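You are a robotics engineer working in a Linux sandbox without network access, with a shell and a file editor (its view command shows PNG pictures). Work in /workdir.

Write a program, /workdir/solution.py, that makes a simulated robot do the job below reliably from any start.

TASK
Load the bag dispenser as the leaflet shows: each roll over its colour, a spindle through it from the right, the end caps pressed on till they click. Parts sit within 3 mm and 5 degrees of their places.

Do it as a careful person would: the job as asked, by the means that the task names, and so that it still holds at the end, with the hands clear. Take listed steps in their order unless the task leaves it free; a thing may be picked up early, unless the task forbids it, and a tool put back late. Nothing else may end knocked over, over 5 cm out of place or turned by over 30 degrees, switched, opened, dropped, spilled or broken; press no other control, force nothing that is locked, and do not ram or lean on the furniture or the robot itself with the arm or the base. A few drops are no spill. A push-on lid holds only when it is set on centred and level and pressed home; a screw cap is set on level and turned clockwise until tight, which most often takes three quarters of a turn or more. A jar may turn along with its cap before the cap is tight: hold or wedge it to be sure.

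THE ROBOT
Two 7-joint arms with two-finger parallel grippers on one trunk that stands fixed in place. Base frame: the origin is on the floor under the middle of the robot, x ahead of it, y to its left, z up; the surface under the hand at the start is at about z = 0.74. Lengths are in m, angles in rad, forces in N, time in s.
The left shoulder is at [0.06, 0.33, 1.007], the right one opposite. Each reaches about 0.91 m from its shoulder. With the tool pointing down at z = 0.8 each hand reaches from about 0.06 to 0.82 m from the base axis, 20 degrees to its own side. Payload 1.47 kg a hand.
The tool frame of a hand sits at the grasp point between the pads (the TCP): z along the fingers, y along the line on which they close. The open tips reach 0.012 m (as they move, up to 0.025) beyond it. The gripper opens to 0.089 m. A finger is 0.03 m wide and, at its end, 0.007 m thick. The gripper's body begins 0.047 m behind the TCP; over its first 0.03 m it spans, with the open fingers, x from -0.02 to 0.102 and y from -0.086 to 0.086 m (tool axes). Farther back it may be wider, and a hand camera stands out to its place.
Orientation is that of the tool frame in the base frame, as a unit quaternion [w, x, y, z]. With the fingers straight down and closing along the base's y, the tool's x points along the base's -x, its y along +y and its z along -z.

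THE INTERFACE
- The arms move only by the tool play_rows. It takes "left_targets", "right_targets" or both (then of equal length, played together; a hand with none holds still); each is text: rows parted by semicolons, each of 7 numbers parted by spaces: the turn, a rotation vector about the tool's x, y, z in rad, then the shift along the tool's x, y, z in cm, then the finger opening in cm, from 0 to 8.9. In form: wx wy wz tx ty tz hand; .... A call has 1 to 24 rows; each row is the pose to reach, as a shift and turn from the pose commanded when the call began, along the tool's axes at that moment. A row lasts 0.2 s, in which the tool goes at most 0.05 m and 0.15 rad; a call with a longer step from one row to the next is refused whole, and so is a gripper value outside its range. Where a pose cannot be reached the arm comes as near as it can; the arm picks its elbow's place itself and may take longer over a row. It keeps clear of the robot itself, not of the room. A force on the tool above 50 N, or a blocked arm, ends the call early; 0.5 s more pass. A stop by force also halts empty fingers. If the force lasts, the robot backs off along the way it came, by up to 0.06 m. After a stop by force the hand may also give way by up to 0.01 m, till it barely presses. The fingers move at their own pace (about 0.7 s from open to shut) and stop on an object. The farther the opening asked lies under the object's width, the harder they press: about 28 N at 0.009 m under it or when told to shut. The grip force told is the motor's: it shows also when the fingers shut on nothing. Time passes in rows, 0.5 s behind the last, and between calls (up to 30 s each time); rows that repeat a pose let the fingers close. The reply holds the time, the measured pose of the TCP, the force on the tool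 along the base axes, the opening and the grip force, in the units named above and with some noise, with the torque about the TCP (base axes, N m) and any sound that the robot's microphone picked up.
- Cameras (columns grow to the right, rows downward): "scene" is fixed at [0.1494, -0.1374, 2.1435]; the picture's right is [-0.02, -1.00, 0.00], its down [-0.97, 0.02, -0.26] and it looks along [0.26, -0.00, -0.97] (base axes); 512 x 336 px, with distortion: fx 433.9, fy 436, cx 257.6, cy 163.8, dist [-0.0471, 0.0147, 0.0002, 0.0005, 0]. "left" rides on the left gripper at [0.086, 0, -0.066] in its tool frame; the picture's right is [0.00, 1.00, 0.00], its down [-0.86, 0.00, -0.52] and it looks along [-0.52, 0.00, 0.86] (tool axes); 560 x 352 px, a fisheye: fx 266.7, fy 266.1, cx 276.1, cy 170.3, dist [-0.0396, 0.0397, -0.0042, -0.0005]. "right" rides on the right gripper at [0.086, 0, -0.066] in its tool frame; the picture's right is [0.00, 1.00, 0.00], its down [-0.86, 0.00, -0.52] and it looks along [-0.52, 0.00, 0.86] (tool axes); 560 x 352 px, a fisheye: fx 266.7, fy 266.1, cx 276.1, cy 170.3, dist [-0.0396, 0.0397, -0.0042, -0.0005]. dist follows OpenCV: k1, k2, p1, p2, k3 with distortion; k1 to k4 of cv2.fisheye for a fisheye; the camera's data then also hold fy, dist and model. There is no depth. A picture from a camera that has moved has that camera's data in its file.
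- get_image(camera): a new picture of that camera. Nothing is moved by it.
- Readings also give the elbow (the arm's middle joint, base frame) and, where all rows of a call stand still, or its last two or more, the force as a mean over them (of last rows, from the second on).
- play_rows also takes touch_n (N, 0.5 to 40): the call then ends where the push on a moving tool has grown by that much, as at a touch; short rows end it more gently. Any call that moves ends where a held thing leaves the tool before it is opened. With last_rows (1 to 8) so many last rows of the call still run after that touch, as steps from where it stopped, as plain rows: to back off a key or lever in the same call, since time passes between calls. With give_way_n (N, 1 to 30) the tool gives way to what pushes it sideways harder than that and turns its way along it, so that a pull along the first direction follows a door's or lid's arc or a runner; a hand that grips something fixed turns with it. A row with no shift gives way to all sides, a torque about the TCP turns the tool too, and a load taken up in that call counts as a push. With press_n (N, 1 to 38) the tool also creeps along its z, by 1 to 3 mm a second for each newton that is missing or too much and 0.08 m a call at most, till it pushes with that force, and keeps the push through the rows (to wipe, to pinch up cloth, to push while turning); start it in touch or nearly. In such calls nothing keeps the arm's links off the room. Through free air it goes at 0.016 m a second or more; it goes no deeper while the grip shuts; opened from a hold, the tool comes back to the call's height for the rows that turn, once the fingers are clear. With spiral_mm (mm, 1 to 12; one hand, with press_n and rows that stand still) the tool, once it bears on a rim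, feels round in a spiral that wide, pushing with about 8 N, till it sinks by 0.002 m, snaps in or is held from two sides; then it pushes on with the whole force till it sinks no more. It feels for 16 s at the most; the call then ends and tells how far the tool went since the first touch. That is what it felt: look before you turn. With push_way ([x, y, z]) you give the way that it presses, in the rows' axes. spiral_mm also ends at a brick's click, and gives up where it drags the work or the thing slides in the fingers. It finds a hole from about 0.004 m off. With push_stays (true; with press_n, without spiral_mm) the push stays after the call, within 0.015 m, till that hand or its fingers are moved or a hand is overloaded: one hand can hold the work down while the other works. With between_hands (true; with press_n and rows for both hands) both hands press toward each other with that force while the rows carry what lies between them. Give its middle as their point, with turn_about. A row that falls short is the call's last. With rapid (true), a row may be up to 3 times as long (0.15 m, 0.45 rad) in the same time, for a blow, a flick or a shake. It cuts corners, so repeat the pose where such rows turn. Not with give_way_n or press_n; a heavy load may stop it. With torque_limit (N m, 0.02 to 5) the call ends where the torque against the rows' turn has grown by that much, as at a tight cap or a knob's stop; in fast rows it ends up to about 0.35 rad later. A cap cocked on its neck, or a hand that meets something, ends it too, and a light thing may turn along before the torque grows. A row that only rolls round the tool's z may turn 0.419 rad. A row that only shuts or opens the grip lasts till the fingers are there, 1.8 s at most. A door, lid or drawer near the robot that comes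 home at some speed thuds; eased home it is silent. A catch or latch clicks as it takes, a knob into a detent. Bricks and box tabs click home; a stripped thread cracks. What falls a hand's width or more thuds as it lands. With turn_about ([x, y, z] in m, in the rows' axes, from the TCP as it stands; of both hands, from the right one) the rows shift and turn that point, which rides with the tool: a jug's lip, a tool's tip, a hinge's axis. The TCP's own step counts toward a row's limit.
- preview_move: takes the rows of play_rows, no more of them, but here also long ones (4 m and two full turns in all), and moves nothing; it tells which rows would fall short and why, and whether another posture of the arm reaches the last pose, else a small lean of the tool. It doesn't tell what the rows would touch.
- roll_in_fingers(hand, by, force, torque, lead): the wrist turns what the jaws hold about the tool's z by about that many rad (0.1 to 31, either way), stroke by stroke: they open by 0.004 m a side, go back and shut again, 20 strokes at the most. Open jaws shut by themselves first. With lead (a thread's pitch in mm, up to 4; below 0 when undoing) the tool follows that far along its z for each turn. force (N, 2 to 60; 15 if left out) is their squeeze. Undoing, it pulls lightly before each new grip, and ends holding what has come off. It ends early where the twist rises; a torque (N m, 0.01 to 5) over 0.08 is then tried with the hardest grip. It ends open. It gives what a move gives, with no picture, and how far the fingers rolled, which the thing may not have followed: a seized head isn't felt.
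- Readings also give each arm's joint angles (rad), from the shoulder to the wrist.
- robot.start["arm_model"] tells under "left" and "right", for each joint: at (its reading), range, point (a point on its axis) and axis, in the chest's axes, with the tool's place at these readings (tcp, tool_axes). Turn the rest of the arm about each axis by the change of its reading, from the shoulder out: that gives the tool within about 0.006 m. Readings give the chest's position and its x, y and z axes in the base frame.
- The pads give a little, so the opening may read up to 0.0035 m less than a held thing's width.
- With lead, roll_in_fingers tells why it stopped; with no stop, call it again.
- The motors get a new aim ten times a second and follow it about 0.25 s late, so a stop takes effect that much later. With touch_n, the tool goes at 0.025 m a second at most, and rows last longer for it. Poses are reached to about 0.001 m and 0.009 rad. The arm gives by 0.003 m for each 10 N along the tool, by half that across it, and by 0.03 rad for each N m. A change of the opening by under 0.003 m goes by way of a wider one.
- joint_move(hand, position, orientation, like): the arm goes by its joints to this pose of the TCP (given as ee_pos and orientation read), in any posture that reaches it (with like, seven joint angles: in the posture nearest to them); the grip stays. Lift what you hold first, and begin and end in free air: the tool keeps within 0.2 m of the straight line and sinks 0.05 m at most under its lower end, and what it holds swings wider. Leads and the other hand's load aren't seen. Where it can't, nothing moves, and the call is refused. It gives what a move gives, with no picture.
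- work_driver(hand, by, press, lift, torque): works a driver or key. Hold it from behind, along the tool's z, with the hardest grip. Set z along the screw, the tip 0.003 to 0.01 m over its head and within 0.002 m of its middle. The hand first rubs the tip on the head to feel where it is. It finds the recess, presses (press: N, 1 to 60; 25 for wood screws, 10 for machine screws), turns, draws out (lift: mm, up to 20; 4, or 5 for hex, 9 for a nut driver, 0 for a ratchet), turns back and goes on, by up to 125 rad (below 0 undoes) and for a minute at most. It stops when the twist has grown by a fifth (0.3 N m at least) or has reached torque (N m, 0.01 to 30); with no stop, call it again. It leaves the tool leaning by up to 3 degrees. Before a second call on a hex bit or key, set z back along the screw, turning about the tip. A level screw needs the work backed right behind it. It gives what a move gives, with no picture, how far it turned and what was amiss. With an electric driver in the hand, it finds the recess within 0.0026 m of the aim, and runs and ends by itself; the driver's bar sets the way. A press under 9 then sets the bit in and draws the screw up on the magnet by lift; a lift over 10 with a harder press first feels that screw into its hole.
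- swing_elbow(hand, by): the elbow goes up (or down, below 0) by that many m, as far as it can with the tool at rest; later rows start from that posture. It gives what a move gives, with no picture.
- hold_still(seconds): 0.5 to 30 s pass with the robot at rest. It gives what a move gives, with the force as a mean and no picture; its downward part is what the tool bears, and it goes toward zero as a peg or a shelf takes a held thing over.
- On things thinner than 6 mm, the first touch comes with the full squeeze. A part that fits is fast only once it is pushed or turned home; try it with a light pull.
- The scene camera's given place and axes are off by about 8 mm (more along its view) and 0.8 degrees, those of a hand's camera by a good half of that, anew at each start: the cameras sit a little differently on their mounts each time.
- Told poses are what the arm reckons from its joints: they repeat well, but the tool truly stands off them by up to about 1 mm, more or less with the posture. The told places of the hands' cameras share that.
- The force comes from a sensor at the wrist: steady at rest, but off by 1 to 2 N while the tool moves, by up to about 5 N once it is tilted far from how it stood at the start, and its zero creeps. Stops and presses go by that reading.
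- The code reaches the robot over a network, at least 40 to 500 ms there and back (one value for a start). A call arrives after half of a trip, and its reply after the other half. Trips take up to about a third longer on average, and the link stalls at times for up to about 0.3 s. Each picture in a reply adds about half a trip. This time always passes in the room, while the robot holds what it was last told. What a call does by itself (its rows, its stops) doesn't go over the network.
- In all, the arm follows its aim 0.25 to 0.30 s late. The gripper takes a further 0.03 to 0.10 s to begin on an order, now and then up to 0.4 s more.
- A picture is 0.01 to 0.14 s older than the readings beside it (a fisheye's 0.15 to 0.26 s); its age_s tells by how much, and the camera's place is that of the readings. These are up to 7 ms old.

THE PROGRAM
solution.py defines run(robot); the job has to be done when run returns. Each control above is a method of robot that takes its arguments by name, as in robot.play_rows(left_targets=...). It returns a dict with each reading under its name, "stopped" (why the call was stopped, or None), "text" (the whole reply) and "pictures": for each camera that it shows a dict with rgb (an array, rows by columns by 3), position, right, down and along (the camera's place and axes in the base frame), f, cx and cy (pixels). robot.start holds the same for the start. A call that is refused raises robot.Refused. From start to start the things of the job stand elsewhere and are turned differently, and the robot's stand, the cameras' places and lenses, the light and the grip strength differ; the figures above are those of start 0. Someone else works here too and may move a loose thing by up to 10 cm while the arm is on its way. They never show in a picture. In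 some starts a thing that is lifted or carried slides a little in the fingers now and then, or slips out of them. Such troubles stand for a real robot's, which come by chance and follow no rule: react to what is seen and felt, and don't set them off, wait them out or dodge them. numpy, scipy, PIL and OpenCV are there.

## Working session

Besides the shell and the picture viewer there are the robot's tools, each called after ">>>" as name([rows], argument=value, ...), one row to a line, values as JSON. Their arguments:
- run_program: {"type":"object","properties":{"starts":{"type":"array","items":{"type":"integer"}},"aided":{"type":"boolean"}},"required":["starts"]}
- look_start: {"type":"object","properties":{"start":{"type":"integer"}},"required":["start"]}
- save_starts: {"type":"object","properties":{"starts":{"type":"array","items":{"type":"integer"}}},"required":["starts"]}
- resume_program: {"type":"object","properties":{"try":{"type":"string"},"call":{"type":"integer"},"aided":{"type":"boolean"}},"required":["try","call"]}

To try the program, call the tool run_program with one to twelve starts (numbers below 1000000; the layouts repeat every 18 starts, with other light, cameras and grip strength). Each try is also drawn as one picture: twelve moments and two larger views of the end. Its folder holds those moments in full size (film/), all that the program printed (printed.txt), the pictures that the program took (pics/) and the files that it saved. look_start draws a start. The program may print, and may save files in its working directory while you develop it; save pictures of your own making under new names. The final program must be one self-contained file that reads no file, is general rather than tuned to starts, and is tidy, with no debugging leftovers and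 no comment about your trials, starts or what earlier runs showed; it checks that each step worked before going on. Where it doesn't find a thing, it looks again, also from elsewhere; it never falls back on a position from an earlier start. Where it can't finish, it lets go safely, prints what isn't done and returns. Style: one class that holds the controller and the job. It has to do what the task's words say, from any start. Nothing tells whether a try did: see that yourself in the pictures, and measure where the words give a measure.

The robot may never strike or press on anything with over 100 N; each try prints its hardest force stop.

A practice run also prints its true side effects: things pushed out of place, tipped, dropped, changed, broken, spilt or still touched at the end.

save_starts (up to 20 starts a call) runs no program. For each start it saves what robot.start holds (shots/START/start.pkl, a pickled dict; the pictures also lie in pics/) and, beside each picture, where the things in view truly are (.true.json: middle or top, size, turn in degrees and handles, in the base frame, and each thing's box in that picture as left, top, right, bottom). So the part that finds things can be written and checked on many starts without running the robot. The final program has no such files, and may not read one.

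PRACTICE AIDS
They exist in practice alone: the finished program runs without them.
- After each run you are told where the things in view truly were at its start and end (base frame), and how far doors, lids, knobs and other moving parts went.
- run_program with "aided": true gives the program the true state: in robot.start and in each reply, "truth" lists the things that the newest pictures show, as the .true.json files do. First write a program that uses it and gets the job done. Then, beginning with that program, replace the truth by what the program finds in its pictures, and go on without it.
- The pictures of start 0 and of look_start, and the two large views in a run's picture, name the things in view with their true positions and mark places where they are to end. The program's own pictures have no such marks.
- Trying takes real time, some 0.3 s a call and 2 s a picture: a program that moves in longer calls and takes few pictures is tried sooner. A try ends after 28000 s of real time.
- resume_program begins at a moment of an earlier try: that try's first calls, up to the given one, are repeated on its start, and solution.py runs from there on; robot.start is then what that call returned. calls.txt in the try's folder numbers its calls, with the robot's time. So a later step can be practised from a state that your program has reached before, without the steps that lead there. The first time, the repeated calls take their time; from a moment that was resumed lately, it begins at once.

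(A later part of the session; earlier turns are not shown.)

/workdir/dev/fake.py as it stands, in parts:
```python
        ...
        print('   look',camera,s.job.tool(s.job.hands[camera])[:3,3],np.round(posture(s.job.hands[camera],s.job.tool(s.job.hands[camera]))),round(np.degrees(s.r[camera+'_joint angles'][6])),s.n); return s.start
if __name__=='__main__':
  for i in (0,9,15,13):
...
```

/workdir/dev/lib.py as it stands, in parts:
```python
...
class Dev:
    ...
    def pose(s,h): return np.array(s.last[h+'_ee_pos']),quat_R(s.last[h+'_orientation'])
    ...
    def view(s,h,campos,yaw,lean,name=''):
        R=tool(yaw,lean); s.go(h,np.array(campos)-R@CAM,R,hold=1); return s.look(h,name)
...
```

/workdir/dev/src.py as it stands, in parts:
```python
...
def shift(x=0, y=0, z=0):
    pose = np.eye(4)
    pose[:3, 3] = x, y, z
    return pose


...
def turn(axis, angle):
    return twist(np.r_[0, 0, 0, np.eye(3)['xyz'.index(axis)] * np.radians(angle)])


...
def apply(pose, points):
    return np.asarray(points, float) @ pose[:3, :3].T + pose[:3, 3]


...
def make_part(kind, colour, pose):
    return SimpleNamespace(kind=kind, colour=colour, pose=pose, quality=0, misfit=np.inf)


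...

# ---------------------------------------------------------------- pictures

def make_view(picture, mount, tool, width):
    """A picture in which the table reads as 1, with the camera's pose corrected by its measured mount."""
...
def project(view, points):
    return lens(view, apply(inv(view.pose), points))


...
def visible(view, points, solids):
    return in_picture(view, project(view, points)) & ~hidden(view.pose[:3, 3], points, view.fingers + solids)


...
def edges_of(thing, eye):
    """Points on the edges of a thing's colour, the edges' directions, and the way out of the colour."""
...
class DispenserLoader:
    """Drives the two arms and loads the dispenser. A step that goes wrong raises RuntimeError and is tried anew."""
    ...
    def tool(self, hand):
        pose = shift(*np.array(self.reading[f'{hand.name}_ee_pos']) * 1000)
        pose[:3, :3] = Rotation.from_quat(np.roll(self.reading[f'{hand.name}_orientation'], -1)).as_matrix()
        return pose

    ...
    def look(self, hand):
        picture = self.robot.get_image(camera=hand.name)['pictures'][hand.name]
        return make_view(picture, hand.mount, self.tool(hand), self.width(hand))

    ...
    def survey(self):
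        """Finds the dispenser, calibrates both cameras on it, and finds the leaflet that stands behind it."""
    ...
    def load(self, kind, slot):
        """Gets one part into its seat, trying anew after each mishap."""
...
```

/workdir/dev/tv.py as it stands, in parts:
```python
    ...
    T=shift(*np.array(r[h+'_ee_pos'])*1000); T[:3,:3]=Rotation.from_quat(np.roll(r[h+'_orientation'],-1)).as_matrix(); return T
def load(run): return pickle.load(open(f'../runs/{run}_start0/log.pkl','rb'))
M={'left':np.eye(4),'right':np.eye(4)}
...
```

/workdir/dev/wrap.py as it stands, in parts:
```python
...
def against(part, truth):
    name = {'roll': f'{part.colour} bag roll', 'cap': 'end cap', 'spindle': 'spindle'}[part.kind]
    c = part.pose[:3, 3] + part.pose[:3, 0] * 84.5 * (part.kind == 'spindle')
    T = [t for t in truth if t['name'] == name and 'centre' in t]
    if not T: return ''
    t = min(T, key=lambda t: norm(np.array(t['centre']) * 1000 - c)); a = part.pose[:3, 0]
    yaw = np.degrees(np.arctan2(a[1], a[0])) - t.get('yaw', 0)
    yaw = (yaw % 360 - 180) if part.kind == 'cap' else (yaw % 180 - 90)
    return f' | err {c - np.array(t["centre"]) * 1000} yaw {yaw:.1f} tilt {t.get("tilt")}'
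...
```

```bash
cd /workdir/dev; cat > rp.py <<'E'
# replay tools
import sys,pickle,time,glob
sys.path.insert(0,'/workdir/dev')
from src import *
import src
np.set_printoptions(precision=2,suppress=True,linewidth=200)
class End(BaseException): pass
class Replay:
    class Refused(Exception): pass
    def __init__(s,run):
        s.path=glob.glob(f'/workdir/runs/{run}*')[0]; s.log=pickle.load(open(s.path+'/log.pkl','rb')); s.start=s.log[0][2]; s.i=1; s.stop=10**9
    def __getattr__(s,name):
        def call(**k):
            if s.i>=min(s.stop,len(s.log)): raise End
            n,kk,r=s.log[s.i]
            if n!=name or set(kk)!=set(k): print('DIVERGED at',s.i,n,name); raise End
            s.i+=1
            if isinstance(r,str): raise s.Refused(r)
            return r
        return call
def tool_of(r,h):
    T=shift(*np.array(r[h+'_ee_pos'])*1000); T[:3,:3]=Rotation.from_quat(np.roll(r[h+'_orientation'],-1)).as_matrix(); return T
def setup(run):
    """job after the survey, from the log's own first pictures"""
    R=Replay(run); J=DispenserLoader(R); J.R=R
    J.travel=lambda *a,**k: None
    pics=[i for i,l in enumerate(R.log) if l[0]=='get_image']
    def look(hand):
        i=pics.pop(0); assert R.log[i][1]['camera']==hand.name; return view_at(J,i)
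    J.look=look; J.survey(); del J.look; del J.travel
    return J
def reading_at(J,i): return next(l[2] for l in J.R.log[i::-1] if l[0]!='get_image' and not isinstance(l[2],str))
def view_at(J,i):
    n,k,r=J.R.log[i]; assert n=='get_image',(i,n); h=k['camera']; rd=reading_at(J,i)
    v=make_view(r['pictures'][h],J.hands[h].mount,tool_of(rd,h),rd[h+'_width']*1000); v.truth=r.get('truth',[]); v.tool=tool_of(rd,h); v.i=i; v.hand=h; v.width=rd[h+'_width']*1000
    return v
def pics(J,a=0,b=10**9): return [i for i,l in enumerate(J.R.log) if l[0]=='get_image' and a<=i<b]
def draw(view,things=(),solids=(),sc=1.5,occ=[],text=''):
    im=cv2.resize(np.clip(view.rgb[...,::-1]*150,0,255).astype(np.uint8),None,fx=sc,fy=sc,interpolation=cv2.INTER_CUBIC)
    def dot(p,c):
        for u in project(view,p): cv2.circle(im,tuple(np.round((u+.5)*sc-.5).astype(int).tolist()),1,c,-1)
    for t in things:
        p=apply(t.pose,edges_of(t,apply(inv(t.pose),view.pose[:3,3]))[0]); s=visible(view,p,list(occ)); dot(p[s],(0,255,255)); dot(p[~s],(255,0,255))
    for s in solids:
        g=np.linspace(-1,1,60); P=[]
        for k in range(3):
            for a in(-1,1):
                for b in(-1,1): P+=[np.roll([t,a,b],k) for t in g]
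        dot(apply(s.pose,np.array(P)*s.half),(255,255,0))
    im=np.ascontiguousarray(im[::-1,::-1]); cv2.putText(im,f'{getattr(view,"i","")} {text}',(5,20),0,.6,(0,255,255),1); return im
def sheet(ims,cols,out='/workdir/v/a.png'):
    ims=list(ims)
    while len(ims)%cols: ims.append(ims[0]*0)
    cv2.imwrite(out,np.vstack([np.hstack(ims[i:i+cols]) for i in range(0,len(ims),cols)]))
def true_part(t):
    c=np.array(t['centre'])*1000; n=t['name']
    if 'bag roll' in n: return make_part('roll',n.split()[0],shift(*c)@turn('z',t['yaw']+90))
    if n=='end cap': return make_part('cap','orange',shift(*c)@turn('z',t['yaw']+180))
    if n=='spindle': return make_part('spindle','orange',shift(*c)@turn('z',(t['yaw']+90)%180)@shift(-84.5))
def true_parts(v): return [true_part(t) for t in v.truth if 'yaw' in t and ('bag roll' in t['name'] or t['name'] in('end cap','spindle'))]
if __name__=='__main__':
    J=setup(sys.argv[1]); I=pics(J,int(sys.argv[2]),int(sys.argv[3])); sc=float(sys.argv[4]) if len(sys.argv)>4 else 1
    sheet([draw(v:=view_at(J,i),true_parts(v) if len(sys.argv)>5 else [],sc=sc,occ=J.fixtures) for i in I],int(1700/560/sc))
E
python - <<'E'
from rp import *
J=setup('007')
print(pics(J,0,80))
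I=[2,4,15,30,32,35,40,47,55,61,66,71]
I=pics(J,0,80); I=[I[0],I[1],I[6]]+I[13:18]+I[21:25]
sheet([draw(v:=view_at(J,i),true_parts(v),J.fixtures[-1:] if i<20 else [],sc=1,occ=J.fixtures) for i in I],3)
E
```

```text
[3, 5, 7, 9, 11, 13, 16, 18, 20, 22, 24, 26, 28, 30, 32, 34, 40, 47, 49, 51, 53, 55, 61, 66, 71, 77, 79]
```

View /workdir/v/a.png

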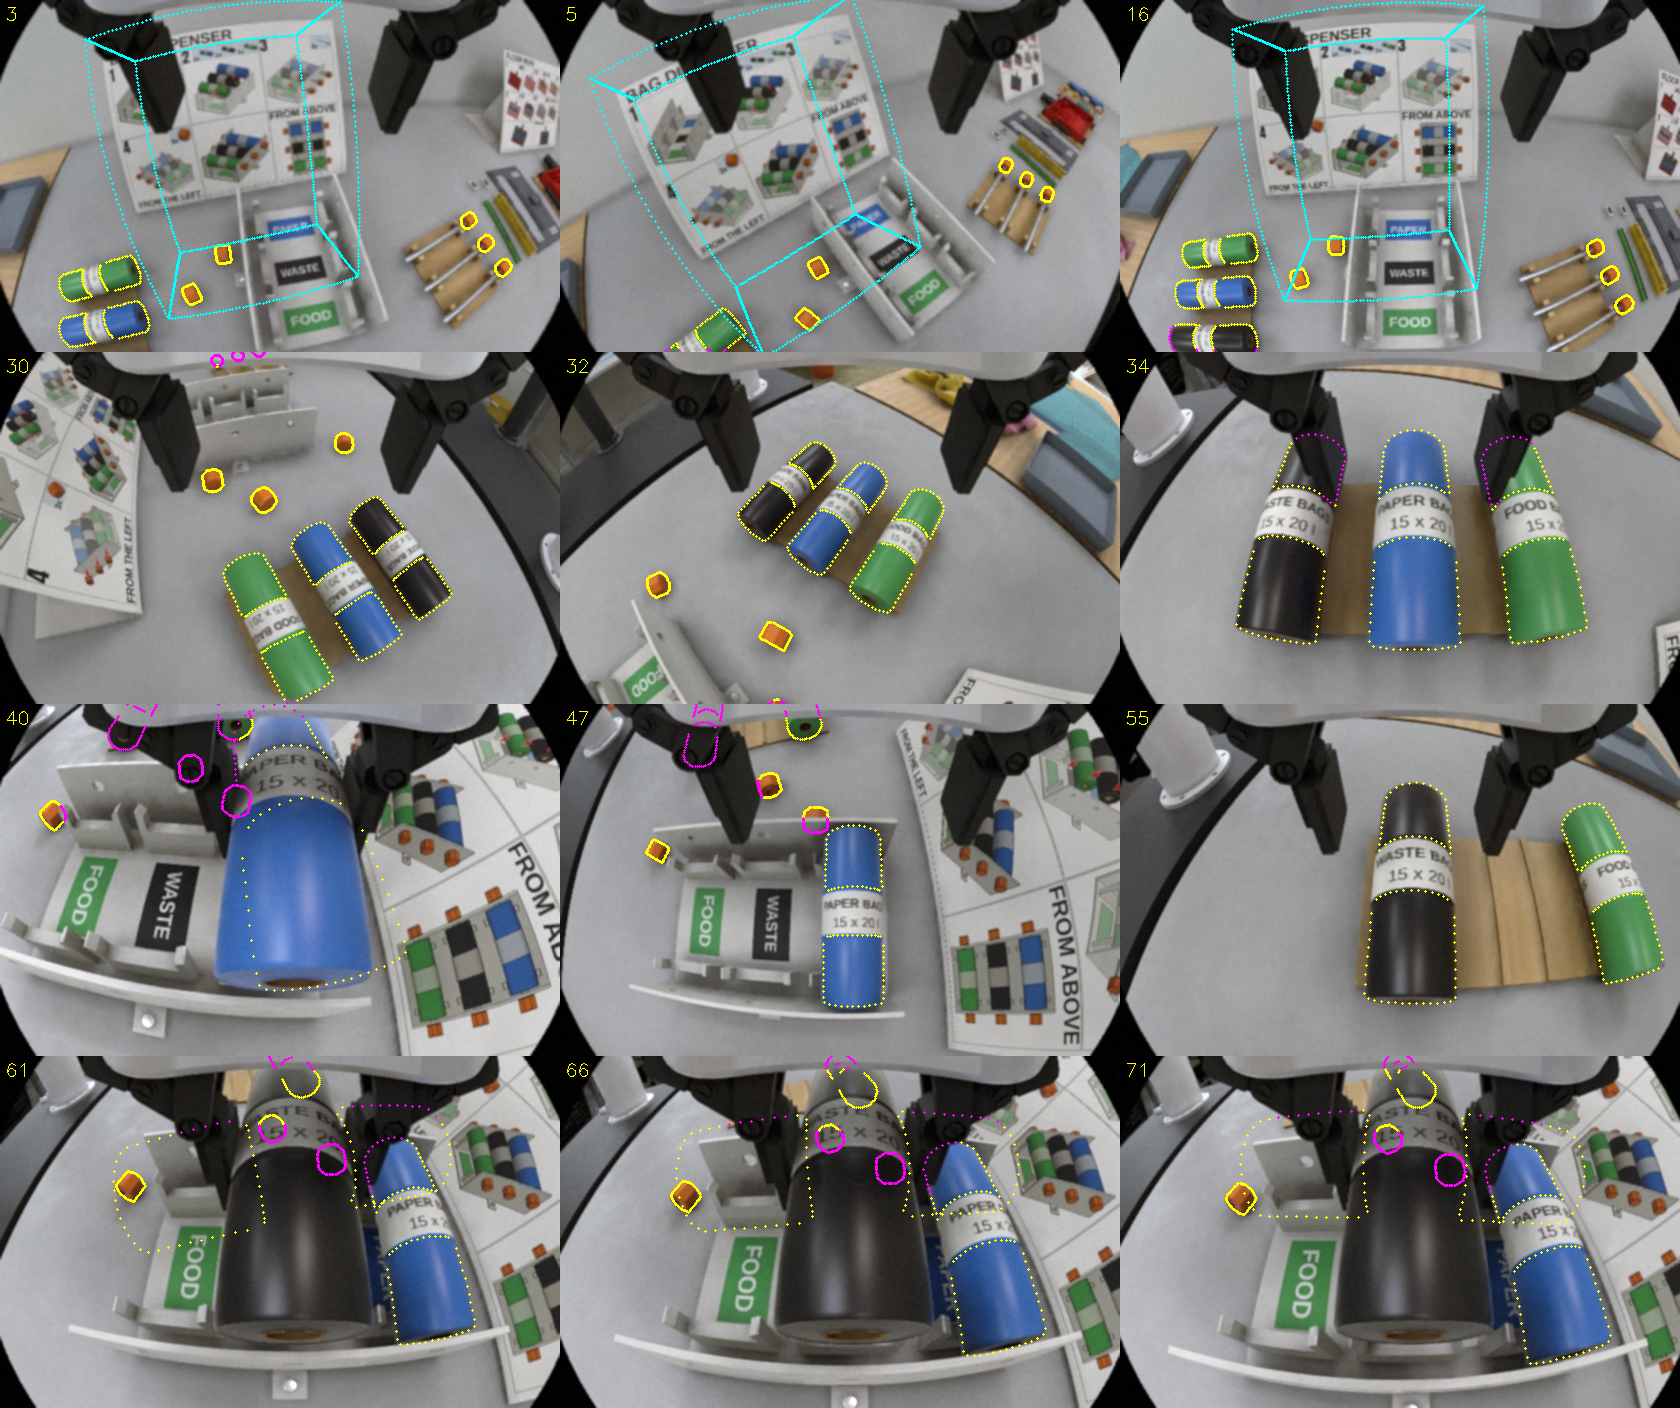

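```bash
cd /workdir; ls; ls runs; cat build.sh; cat parts/1_geometry.py
```

```text
build.sh
dev
parts
pics
runs
shots
solution.py
start0
v
002_start1
003_start0
004_start0
005_start0
006_start0
007_start19
#!/bin/bash
# build.sh [dev [extra.py]]
cd /workdir
cat parts/1_geometry.py parts/2_vision.py parts/3_plans.py parts/4_job.py > dev/src.py
cp dev/src.py solution.py
if [ "$1" = dev ]; then cat dev/wrap.py $2 >> solution.py; fi
python -m pyflakes dev/src.py 2>/dev/null; python -c "import ast;ast.parse(open('solution.py').read())"
"""Loads the bag dispenser: each roll over its colour, a spindle through it from the right, a cap on from the left.

Lengths are in mm, angles in degrees unless said otherwise, and poses are 4 x 4 matrices in the base frame.
The dispenser's frame stands on the table under its middle, with x towards the back and y to the left.
A part's frame has x along its axis, towards a spindle's tip or a cap's bore, and a spindle's origin is in its knob.
"""
import functools
import itertools
from types import SimpleNamespace

import cv2
import numpy as np
from numpy.linalg import inv, norm
from scipy import ndimage
from scipy.optimize import minimize
from scipy.spatial.transform import Rotation

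TABLE_Z = 740
SLOTS = (-78, 0, 78)
LABEL_Z, AXIS_Z, HOLE_Z, WALL_TOP = 5.2, 57, 58.5, 80
WALL_INSIDE, WALL_OUTSIDE, HOLE_RADIUS = 74.5, 78.5, 5.5
KNOB_Y = 89
BAND = 18
SPINDLE_TIP, SHAFT_RADIUS = 179, 4
CAMERA_IN_TOOL = np.array([86., 0, -66])
UP = np.array([0., 0, 1])

# profile: (place along the axis, half the width); lean, shifts and depths: the grasps, the best first.
KINDS = {
    'roll': SimpleNamespace(profile=((-70, 23), (-69, 23.5), (69, 23.5), (70, 23)), sides=32, width=47, opening=64,
                            hand='left', lean=0, shifts=(0, -15, 15, -30, 30), depths=(16, 11, 6)),
    'spindle': SimpleNamespace(profile=((-10, 12), (-9, 13), (9, 13), (10, 12)), sides=8, width=26, opening=42,
                               hand='right', lean=20, shifts=(10, 8, 4, 0), depths=(8, 5, 3)),
    'cap': SimpleNamespace(profile=((-10, 11), (-8, 13), (9.4, 13), (10, 12.4)), sides=8, width=26, opening=40,
                           hand='left', lean=10, shifts=(10, 7, 13, 0, -7, -12), depths=(7, 4, 2)),
}
ROLL_COLOURS = ('green', 'black', 'blue')
# Weights of red, green and blue under which a thing's outline is a step down, whatever lies behind it.
CONTRAST = {'orange': (1, -1.25, 0), 'green': (-0.6, 1, -0.6), 'blue': (-1.3, 0, 1), 'black': (0, -0.6, 0),
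            'label': (-0.6, 0, 0)}


# ---------------------------------------------------------------- poses and solids

def shift(x=0, y=0, z=0):
    pose = np.eye(4)
    pose[:3, 3] = x, y, z
    return pose


def twist(step):
    """The pose for a shift and a rotation vector (rad)."""
    pose = shift(*step[:3])
    pose[:3, :3] = cv2.Rodrigues(np.array(step[3:6], float))[0]
    return pose


def turn(axis, angle):
    return twist(np.r_[0, 0, 0, np.eye(3)['xyz'.index(axis)] * np.radians(angle)])


def rotation_vector(pose):
    return Rotation.from_matrix(pose[:3, :3]).as_rotvec()


def apply(pose, points):
    return np.asarray(points, float) @ pose[:3, :3].T + pose[:3, 3]


def unit(vectors):
    return vectors / (norm(vectors, axis=-1, keepdims=True) + 1e-12)


def frame(origin, axis, up=UP):
    """The pose with x along the axis and z as near to up as can be."""
    pose = shift(*origin)
    side = unit(np.cross(up, axis))
    pose[:3, :3] = np.column_stack([unit(axis), side, np.cross(unit(axis), side)])
    return pose


def tool_turn(heading, lean):
    """Fingers down, the camera looking towards the heading, and the fingers swung that way by the lean."""
    return turn('z', heading) @ turn('y', 180 - lean)


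def difference(a, b):
    """How far apart two poses are: the distance and the angle."""
    return norm(a[:3, 3] - b[:3, 3]), np.degrees(norm(rotation_vector(inv(a) @ b)))


def glide(start, goal, spin=0, step=40):
    """Poses along a straight line. The tool turns by spin about the vertical, and the rest by the shortest way."""
    rest = rotation_vector(inv(start) @ turn('z', -spin) @ goal)
    way = goal[:3, 3] - start[:3, 3]
    count = int(max(norm(way) / step, (abs(np.radians(spin)) + norm(rest)) / 0.14)) + 1
    poses = []
    for share in np.arange(1, count + 1) / count:
        poses.append(turn('z', spin * share) @ start @ twist(np.r_[0, 0, 0, rest * share]))
        poses[-1][:3, 3] = start[:3, 3] + way * share
    return poses


def box(pose, x, y, z, rounded=False):
    """A solid between these bounds in the pose's frame; a rounded one is a cylinder along x."""
    bounds = np.sort([x, y, z]).astype(float)
    middle = pose @ shift(*bounds.mean(1))
    return SimpleNamespace(pose=middle, inverse=inv(middle), half=np.ptp(bounds, axis=1) / 2, rounded=rounded)


def clearance(points, solids):
    """The least distance from the points to the solids, up to 30; below zero if they meet."""
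    least = 30.0
    middle = points.mean(0)
    extent = norm(points - middle, axis=1).max()
    for solid in solids:
        if norm(np.maximum(abs(apply(solid.inverse, middle)) - solid.half, 0)) - extent > least:
            continue
        local = apply(solid.inverse, points)
        beyond = abs(local) - solid.half
        if solid.rounded:
            beyond = np.c_[beyond[:, 0], np.hypot(local[:, 1], local[:, 2]) - solid.half[1]]
        least = min(least, (norm(np.maximum(beyond, 0), axis=1) + np.minimum(beyond.max(1), 0)).min())
        if least < 0:
            break
    return least


def hidden(eye, points, solids):
    """Which of the points lie behind one of the solids, seen from the eye."""
    blocked = np.zeros(len(points), bool)
    for solid in solids:
        start = apply(solid.inverse, eye)
        way = apply(solid.inverse, points) - start + 1e-9
        first, second = (-solid.half - start) / way, (solid.half - start) / way
        enter, leave = np.minimum(first, second).max(1), np.maximum(first, second).min(1)
        blocked |= (enter < leave) & (enter > 0) & (enter < 0.99)
    return blocked


def skin(solid, spacing):
    """Points on a solid's surface."""
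    steps = [np.linspace(-1, 1, int(2 * half / spacing) + 2) for half in solid.half]
    grid = np.stack(np.meshgrid(*steps), -1).reshape(-1, 3)
    grid = grid[abs(grid).max(1) == 1]
    if solid.rounded:
        grid[:, 1:] = unit(grid[:, 1:]) * abs(grid[:, 1:]).max(1, keepdims=True)
    return apply(solid.pose, grid * solid.half)


def fingertip(width):
    """How far the fingers reach beyond the TCP at this opening."""
    return np.sqrt(50 ** 2 - (width / 2 - 11) ** 2) - 25


def finger_solids(tool, width):
    tip, inside = fingertip(width), width / 2
    knuckle = np.array([0, inside + 8, tip - 42])
    elbow = np.array([0, np.interp(width, (0, 24, 55, 89), (48, 60, 72, 84)),
                      np.interp(width, (0, 24, 55, 89), (-42, -47, -57, -72))])
    solids = []
    for side in (tool, tool @ turn('z', 180)):
        solids += [box(side, (-15.5, 15.5), (inside, inside + 7), (tip - 42, tip)),
                   box(side, (-12, 12), (inside + 7, inside + 13.5), (tip - 50, tip - 11)),
                   box(side @ frame(knuckle, elbow - knuckle), (0, norm(elbow - knuckle) + 5), (-9, 9), (-18, 8))]
    return solids


@functools.lru_cache(None)
def hand_points(width):
    """Points on the fingers, the gripper's body, its camera and the wrist, in the tool's frame."""
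    tool = np.eye(4)
    body = [box(tool, (-24, 24), (-55, 55), (-85, -48)), box(tool, (-39, 39), (-55, 55), (-170, -85)),
            box(tool, (-58, -33), (-18, 18), (-125, -84)), box(tool, (75, 112), (-14, 14), (-104, -69)),
            box(turn('y', 90), (170, 290), (-50, 50), (-50, 50), rounded=True)]
    return np.vstack([skin(solid, 8) for solid in finger_solids(tool, width)] + [skin(solid, 18) for solid in body])


def dispenser_solids(dispenser):
    solids = [box(dispenser, (-118, 118), (-WALL_INSIDE, WALL_INSIDE), (0, 4.5))]
    for side in (dispenser, dispenser @ turn('z', 180)):
        solids += [box(side, (-118, 118), (WALL_INSIDE, WALL_OUTSIDE), (0, WALL_TOP)),
                   box(side, (-10, 10), (WALL_OUTSIDE, 99), (0, 4)),
                   box(side, (-109, 109), (47, 57), (0, 33.5))]
        solids += [box(side, posts, (47, 57), (0, 58))
                   for posts in ((-109, -102.5), (-53.5, -24.5), (24.5, 53.5), (102.5, 109))]
    return solids


def make_part(kind, colour, pose):
    return SimpleNamespace(kind=kind, colour=colour, pose=pose, quality=0, misfit=np.inf)


def part_solids(part, margin=0):
    end, radius = np.max(KINDS[part.kind].profile, 0) + margin
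    radius /= np.cos(np.pi / KINDS[part.kind].sides)
    solids = [box(part.pose, (-end, end), (-radius, radius), (-radius, radius), rounded=True)]
    if part.kind == 'spindle':
        shaft = (-SHAFT_RADIUS - margin, SHAFT_RADIUS + margin)
        solids.append(box(part.pose, (end, SPINDLE_TIP), shaft, shaft, rounded=True))
    return solids


def seat_pose(dispenser, kind, slot):
    """Where a part belongs."""
    y, yaw = {'roll': (0, -90), 'spindle': (-KNOB_Y, 90), 'cap': (KNOB_Y, -90)}[kind]
    return dispenser @ shift(slot, y, AXIS_Z) @ turn('z', yaw)
```

```bash
cd /workdir; cat parts/2_vision.py
```

```text
# ---------------------------------------------------------------- pictures

def make_view(picture, mount, tool, width):
    """A picture in which the table reads as 1, with the camera's pose corrected by its measured mount."""
    rgb = cv2.GaussianBlur(picture['rgb'].astype(np.float32), (0, 0), 0.7) + 1
    sample = rgb[::4, ::4].reshape(-1, 3)
    sample = sample[sample[:, 1] > 0.5 * np.percentile(sample[:, 1], 75)]
    white = np.median(sample / sample[:, 1:2], 0) * np.median(sample[:, 1])
    told = shift(*np.array(picture['position']) * 1000)
    told[:3, :3] = Rotation.from_matrix(np.column_stack([picture[k] for k in ('right', 'down', 'along')])).as_matrix()
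    return SimpleNamespace(rgb=rgb / white, pose=told @ mount, fingers=finger_solids(tool, width + 1), layers={},
                           focal=np.array([picture['f'], picture['fy']]), dist=np.array(picture['dist']),
                           centre=np.array([picture['cx'], picture['cy']]))


def lens(view, local):
    """Pixels of points given in the fisheye's own frame."""
    radius = np.hypot(local[..., 0], local[..., 1]) + 1e-9
    angle = np.minimum(np.arctan2(radius, local[..., 2]), 1.5)
    bent = angle * np.polyval([*view.dist[::-1], 1], angle ** 2)
    return local[..., :2] * (bent / radius)[..., None] * view.focal + view.centre


def project(view, points):
    return lens(view, apply(inv(view.pose), points))


def rays(view, pixels):
    flat = cv2.fisheye.undistortPoints(((pixels - view.centre) / view.focal)[None], np.eye(3), view.dist)[0]
    return unit(np.c_[flat, np.ones(len(flat))]) @ view.pose[:3, :3].T


def sample(image, pixels):
    """The image's values at these pixels, 0 outside it."""
    return ndimage.map_coordinates(image, [pixels[..., 1], pixels[..., 0]], order=1)


def in_picture(view, pixels):
    """Inside the lens's circle and clear of the gripper's body at the lower edge."""
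    rows, columns = view.rgb.shape[:2]
    inside = np.all((pixels > 3) & (pixels < (columns - 4, rows - 14)), -1)
    return inside & (norm((pixels - view.centre) / view.focal, axis=-1) < 1.02)


def visible(view, points, solids):
    return in_picture(view, project(view, points)) & ~hidden(view.pose[:3, 3], points, view.fingers + solids)


def colour_mask(view, colour):
    if colour not in view.layers:
        red, green, blue = cv2.split(cv2.GaussianBlur(view.rgb, (0, 0), 0.8))
        view.layers[colour] = {
            'orange': (green < 0.7 * red) & (green > 0.28 * red) & (blue < 0.46 * red) & (red > 0.16),
            'green': (green > 1.3 * red) & (green > 1.15 * blue) & (green > 0.2),
            'blue': (blue > 1.5 * red) & (blue > 1.25 * green) & (blue > 0.25),
            'black': (view.rgb.max(2) < 0.56) & (abs(red - blue) < 0.1) & (abs(red - green) < 0.08),
            'label': red < 0.72}[colour].astype(np.float32)
    return view.layers[colour]


def template(kind, x, y):
    """Where a thing's colour shows from above, and where it doesn't."""
    if kind == 'dispenser':
        inside = (abs((x + 39) % 78 - 39) < 20) & (abs(x) < 100) & (abs(y) < 38)
        return inside, (abs(x) < 114) & (abs(y) < 46) & ~inside
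    if kind == 'roll':
        inside = (abs(x) > BAND + 3) & (abs(x) < 68) & (abs(y) < 21)
        return inside, (abs(x) < 88) & (abs(y) < 40) & ((abs(x) < BAND - 4) | (abs(x) > 76) | (abs(y) > 28))
    return np.hypot(x, y) < 11, abs(np.hypot(x, y) - 23) < 4


def likely_poses(views, kind, colour, centre, radius, heights, least):
    """Lays the views on level planes around the centre; gives the poses where the thing's template fits, best first."""
    cell, extent, yaws = {'dispenser': (3, 126, range(-45, 46, 3)), 'roll': (4, 100, range(0, 180, 10))}.get(
        kind, (2, 28, [0]))
    steps = np.arange(-extent, extent + 1, cell)
    patch = np.stack(np.meshgrid(steps, steps, [0], indexing='ij'), -1)[:, :, 0]
    kernels = []
    for yaw in yaws:
        inside, outside = template(kind, *np.moveaxis(apply(turn('z', -yaw), patch)[..., :2], -1, 0))
        kernels.append(inside / inside.sum() - outside / outside.sum())
    steps = np.arange(-radius - extent, radius + extent + 1, cell)
    grid = np.stack(np.meshgrid(steps + centre[0], steps + centre[1], [TABLE_Z], indexing='ij'), -1)[:, :, 0]
    best, found = np.full(grid.shape[:2], -1.0), np.zeros((*grid.shape[:2], 2))
    for height in heights:
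        pixels = [project(view, grid + UP * height) for view in views]
        plan = np.mean([sample(colour_mask(v, colour), p) * in_picture(v, p) for v, p in zip(views, pixels)], 0)
        for yaw, kernel in zip(yaws, kernels):
            score = cv2.filter2D(plan, -1, kernel, borderType=cv2.BORDER_CONSTANT)
            found[score > best] = height, yaw
            best = np.maximum(best, score)
    best[norm(grid[..., :2] - centre[:2], axis=-1) > radius] = -1
    poses = []
    while best.max() > least and len(poses) < 10:
        peak = np.unravel_index(best.argmax(), best.shape)
        poses.append(shift(*grid[peak] + UP * found[peak][0]) @ turn('z', found[peak][1]))
        best[norm(grid - grid[peak], axis=-1) < min(0.75 * extent, 50)] = -1
    return poses


def ring(x, radius, count):
    angles = (np.arange(count) + 0.5) * 2 * np.pi / count
    return np.c_[np.full(count, x), radius * np.cos(angles), radius * np.sin(angles)]


def edges_of(thing, eye):
    """Points on the edges of a thing's colour, the edges' directions, and the way out of the colour."""
    if thing.kind == 'dispenser':
        rim = [((side * 20, along * 38, 0), (0, 1, 0), (side, 0, 0))
               for side in (-1, 1) for along in np.linspace(-0.85, 0.85, 10)]
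        rim += [((along * 20, side * 38, 0), (1, 0, 0), (0, side, 0))
                for side in (-1, 1) for along in np.linspace(-0.75, 0.75, 6)]
        points, directions, outward = np.tile(np.swapaxes(rim, 0, 1), (1, len(SLOTS), 1))
        return points + np.repeat([(slot, 0, LABEL_Z) for slot in SLOTS], len(rim), 0), directions, outward
    kind = KINDS[thing.kind]
    corners = np.vstack([ring(x, half / np.cos(np.pi / kind.sides), kind.sides) for x, half in kind.profile])
    sight = (corners - eye) @ frame(eye, -eye, (0.31, 0.52, 0.79))[:3, :3]
    flat = sight[:, 1:] / sight[:, :1]
    hull = cv2.convexHull(flat.astype(np.float32), returnPoints=False)[:, 0]
    hull = np.r_[hull, hull[0]]
    run = np.r_[0, np.cumsum(norm(np.diff(flat[hull], axis=0), axis=1))]
    where = np.interp((np.arange(80) + 0.5) / 80 * run[-1], run, np.arange(len(hull)))
    directions = np.diff(corners[hull], axis=0)[where.astype(int)]
    points = corners[hull][where.astype(int)] + directions * (where % 1)[:, None]
    if thing.kind != 'roll':
        return points, unit(directions), unit(points)
    band = np.vstack([ring(x, kind.width / 2, 40) for x in (-BAND, BAND)])
    band = band[(unit(eye - band) * unit(band * (0, 1, 1))).sum(1) > 0.35]
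    coloured = abs(points[:, 0]) > BAND + 3
    return (np.vstack([points[coloured], band]), unit(np.vstack([directions[coloured], np.cross(band, (1, 0, 0))])),
            unit(np.vstack([points[coloured], band * (-1, 0, 0)])))


def measure_edges(thing, view, solids, reach):
    """How many pixels off each visible edge point the picture has its edge (nan if it has none), and how
    that changes with the poses of the thing and of the camera."""
    relative = inv(view.pose) @ thing.pose
    points, directions, outward = edges_of(thing, inv(relative)[:3, 3])
    seen = visible(view, apply(thing.pose, points), solids)
    points, local = points[seen], apply(relative, points[seen])
    pixels = lens(view, local)
    slopes = np.stack([lens(view, local + step) - pixels for step in np.eye(3) * 0.01], -1) / 0.01
    along = unit(np.einsum('nij,nj->ni', slopes, directions[seen] @ relative[:3, :3].T))
    across = along[:, ::-1] * (1, -1)
    across *= np.sign(np.einsum('ni,nij,nj->n', across, slopes, outward[seen] @ relative[:3, :3].T))[:, None]
    scale = view.focal[0] / norm(relative[:3, 3])
    reach = max(2.5, reach * scale)
    offsets = np.arange(-reach - 2, reach + 2, 0.25)
    lines = pixels[:, None] + across[:, None] * offsets[:, None]
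    if ('contrast', thing.colour) not in view.layers:
        view.layers['contrast', thing.colour] = view.rgb @ CONTRAST[thing.colour]
    profiles = np.mean([sample(view.layers['contrast', thing.colour], lines + along[:, None] * k)
                        for k in (-1, 0, 1)], 0)
    drop = -4 * ndimage.gaussian_filter1d(profiles, 3, axis=1, order=1, mode='nearest')
    peaks = (drop == ndimage.maximum_filter1d(drop, 7, axis=1)) & (drop > 0.025) & (abs(offsets) < reach)
    strength = peaks * in_picture(view, lines) * drop * (1 - 0.5 * (offsets / reach) ** 2)
    gaps = np.where(strength.max(1) > 0, offsets[strength.argmax(1)], np.nan)
    pull = np.einsum('ni,nij->nj', across, slopes)
    own = pull @ relative[:3, :3]
    change = np.c_[own, np.cross(points, own), -pull, -np.cross(local, pull), np.ones(len(pull))]
    return SimpleNamespace(gaps=gaps, change=change, soft=np.full(len(gaps), max(0.6, reach / 5)), share=seen.mean(),
                           close=abs(gaps) < 1 + 0.4 * scale)


def fit_edges(thing, views, solids, spread, reaches, mount_spread=np.zeros(6)):
    """Moves the thing (and the camera on its mount) till its edges lie on those in the views.

    The spreads say how far off the shifts and turns may be, the reaches how far to look for edges in each round.
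    Sets the thing's quality, the share of its edges that the views confirm, and returns the mount's correction.
    """
    to_rad = np.r_[1, 1, 1, np.radians((1, 1, 1))]
    spread = np.r_[spread * to_rad, mount_spread * to_rad, 0.5]
    total, correction = np.zeros(13), np.eye(4)
    for reach in reaches:
        edges = [measure_edges(thing, view, solids, reach) for view in views]
        gaps, change, soft = (np.concatenate([getattr(e, k) for e in edges]) for k in ('gaps', 'change', 'soft'))
        found = np.isfinite(gaps)
        gaps, change, soft = gaps[found] - total[12] * spread[12], change[found] * spread, soft[found]
        step = np.zeros(13)
        for softer in (4, 2, 1, 1, 1):
            weights = 1 / (soft ** 2 + ((gaps - change @ step) / softer) ** 2) / 3
            step = np.linalg.solve(change.T * weights @ change + np.eye(13), change.T * weights @ gaps - total)
        total += step
        thing.pose = thing.pose @ twist((step * spread)[:6])
        correction = correction @ twist((step * spread)[6:12])
        for view in views:
            view.pose = view.pose @ twist((step * spread)[6:12])
    enough = max(e.share for e in edges) > 0.3
    thing.quality = np.concatenate([e.close for e in edges]).mean() if enough else 0
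    thing.misfit = np.fmin(abs(np.concatenate([e.gaps for e in edges]) - total[12] * spread[12]), 2).mean() if enough else 2
    return correction


def fit_part(part, views, solids, spread, reaches):
    """Fits a part's outline; its quality also counts how much of the inside has its colour."""
    fit_edges(part, views, solids, spread, reaches)
    places = (-58, -46, -34, 34, 46, 58) if part.kind == 'roll' else (-5, 0, 5)
    points = np.vstack([ring(x, KINDS[part.kind].width / 2, 16) for x in places])
    shown = []
    for view in views:
        eye = apply(inv(part.pose), view.pose[:3, 3])
        facing = apply(part.pose, points[(unit(eye - points) * unit(points * (0, 1, 1))).sum(1) > 0.25])
        shown += list(sample(colour_mask(view, part.colour), project(view, facing[visible(view, facing, solids)])))
    part.quality *= min(1, np.mean(shown) / 0.65) if shown else 1
    return part


def fit_octagon(position, views, solids):
    """The cap or knob near this position, whether it lies or stands."""
    guesses = [turn('z', yaw) for yaw in range(0, 180, 30)] + [turn('z', yaw) @ turn('y', 90) for yaw in (0, 22)]
    fits = [fit_part(make_part('spindle', 'orange', shift(*position) @ guess), views, solids, (8, 8, 8, 10, 8, 15),
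                     (7, 5, 3, 2, 1.5, 1, 1)) for guess in guesses]
    return min(fits, key=lambda part: part.misfit)


def find_shaft(knob, views, solids):
    """The direction in which a steel shaft most clearly leaves the knob, and how clearly."""
    stations = np.linspace(20, SPINDLE_TIP - 12, 24)

    def clearness(directions):
        points = knob.pose[:3, 3] + directions[:, None] * stations[:, None]
        total, count = 0, 0
        for view in views:
            across = unit(np.cross(directions[:, None], points - view.pose[:3, 3]))
            lines = project(view, points[:, :, None] + across[:, :, None] * np.arange(-6, 6.1, 1.5)[:, None])
            seen = visible(view, points.reshape(-1, 3), solids).reshape(points.shape[:2])
            red, blue = (np.log(sample(view.rgb[..., k], lines) + 0.1) for k in (0, 2))
            steps = np.minimum(abs(np.diff(red, axis=2)), 0.25)
            stripe = np.minimum(steps[..., :4].mean(2), steps[..., 4:].mean(2))
            grey = abs(red - blue)[..., 3:6].mean(2) < 0.15
            total, count = total + (stripe * grey * seen).sum(1), count + seen.sum(1)
        return total / np.maximum(count, 10) * (points[:, -1, 2] > TABLE_Z - 2)

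    def cone(axis, yaws, pitches):
        return np.array([(1, y, z) for y in np.tan(np.radians(yaws)) for z in np.tan(np.radians(pitches))]
                        ) @ frame((0, 0, 0), axis)[:3, :3].T

    level = unit(knob.pose[:3, 0] * (1, 1, 0))
    directions = unit(np.vstack([cone(way, np.arange(-14, 15), np.arange(-22, 23, 2)) for way in (level, -level)]))
    best = directions[clearness(directions).argmax()]
    directions = unit(cone(best, np.arange(-1.5, 1.6, 0.25), np.arange(-3, 3.1, 0.5)))
    scores = clearness(directions)
    return directions[scores.argmax()], scores.max()


def bore_side(cap, views, solids):
    """1 if the bore opens along the cap's x, -1 if against it, 0 if no view shows an end well."""
    disc = np.vstack([ring(0, radius, 12) for radius in (1, 2.5, 4, 5.5, 7)])
    votes = 0
    for view, side in itertools.product(views, (1, -1)):
        face = apply(cap.pose, disc + (10 * side, 0, 0))
        sight = view.pose[:3, 3] - face.mean(0)
        squareness = side * unit(sight) @ cap.pose[:3, 0]
        if squareness > 0.5 and norm(sight) < 260 and visible(view, face, solids).all():
            red = sample(view.rgb[..., 0], project(view, face))
            votes += side * squareness * (1 if red.min() < 0.7 * red.max() else -1)
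    return np.sign(votes)


def tip_offset(view, spindle, hole):
    """Where a held spindle's tip truly is, seen against the dark hole: its offset along the hole's y and z.

    The hole's frame lies on the wall with x pointing in. Gives None if the hole is out of sight.
    """
    steps = np.arange(-12, 12.1, 0.5)
    plane = np.stack(np.meshgrid([0], steps, steps, indexing='ij'), -1)[0]
    seen = visible(view, apply(hole, plane.reshape(-1, 3)), [])
    if seen.mean() < 0.7:
        return None
    patch = sample(view.rgb.mean(2), project(view, apply(hole, plane))).ravel()[seen]
    eye = apply(inv(hole), view.pose[:3, 3])
    shaft = apply(inv(hole) @ spindle, [(SPINDLE_TIP - back, 0, 0) for back in range(7, 110, 6)])
    growth = eye[0] / (eye[0] - shaft[:, 0])
    shadows = (eye + (shaft - eye) * growth[:, None])[:, 1:]

    def misfit(guess):
        edge = (norm(plane[:, :, None, 1:] - shadows - guess[:2], axis=-1) - SHAFT_RADIUS * growth).min(2)
        steel = np.clip(0.5 - 2 * edge, 0, 1)
        dark = np.clip(0.5 - 2 * (norm(plane[..., 1:] - guess[2:], axis=-1) - HOLE_RADIUS), 0, 1) * (1 - steel)
        layers = np.column_stack([cv2.GaussianBlur(layer, (0, 0), 3).ravel()[seen]
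                                  for layer in (1 - 0.85 * dark, steel, plane[..., 2].copy())])
        weights = np.linalg.lstsq(layers, patch, rcond=None)[0]
        return np.mean((layers @ weights - patch) ** 2) / patch.mean() ** 2 + 1e-4 * (guess[2:] ** 2).sum()

    start = min((np.array([y, z, 0., 0]) for y in range(-6, 7, 2) for z in range(-8, 11, 2)), key=misfit)
    best = minimize(misfit, start, method='Nelder-Mead',
                    options={'initial_simplex': start + np.eye(5, 4), 'xatol': 0.1, 'maxfev': 200}).x
    return np.clip(best[:2] - best[2:], -9, 9)


def looks_bare(view, points):
    """Which of these points show the empty table."""
    if 'bare' not in view.layers:
        red, green, blue = cv2.split(cv2.GaussianBlur(view.rgb, (0, 0), 1.5))
        even = ndimage.morphological_gradient(green, 5) < 0.12
        grey = (abs(red - green) < 0.08) & (abs(blue - green) < 0.08) & (abs(green - 1) < 0.35)
        view.layers['bare'] = (even & grey).astype(np.float32)
    return sample(view.layers['bare'], project(view, points)) > 0.5


def find_leaflet(views, dispenser):
    """Matches the print between two views, and gives a solid behind the plane in which it lies."""
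    sift = cv2.SIFT_create(contrastThreshold=0.02)
    greys = [np.clip(view.rgb[..., 1] * 150, 0, 255).astype(np.uint8) for view in views]
    (keys_a, marks_a), (keys_b, marks_b) = (sift.detectAndCompute(grey, None) for grey in greys)
    pairs = [m for m, other in cv2.BFMatcher().knnMatch(marks_a, marks_b, k=2) if m.distance < 0.8 * other.distance]
    if len(pairs) < 20:
        return None
    a = rays(views[0], np.array([keys_a[m.queryIdx].pt for m in pairs]))
    b = rays(views[1], np.array([keys_b[m.trainIdx].pt for m in pairs]))
    base, normal = views[1].pose[:3, 3] - views[0].pose[:3, 3], np.cross(a, b)
    points = views[0].pose[:3, 3] + a * ((np.cross(base, b) * normal).sum(1) / ((normal ** 2).sum(1) + 1e-12))[:, None]
    x, y, z = apply(inv(dispenser), points).T
    points = points[(abs(unit(normal) @ base) < 3) & (x > 120) & (x < 450) & (abs(y) < 380) & (z > 10) & (z < 400)]
    if len(points) < 20:
        return None
    trios = points[np.random.default_rng(0).integers(len(points), size=(300, 3))]
    normals = unit(np.cross(trios[:, 1] - trios[:, 0], trios[:, 2] - trios[:, 0]))
    near = (abs(normals @ points.T - (normals * trios[:, 0]).sum(1)[:, None]) < 4) & (norm(normals, axis=1) > 0.5)[:, None]
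    points = points[near[near.sum(1).argmax()]]
    if len(points) < 15:
        return None
    normal = np.linalg.svd(points - points.mean(0))[2][2]
    face = frame(points.mean(0), normal * np.sign(normal @ dispenser[:3, 0]))
    _, y, z = apply(inv(face), points).T
    return box(face, (-6, 300), (y.min() - 35, y.max() + 35), (-400, z.max() + 40))
```

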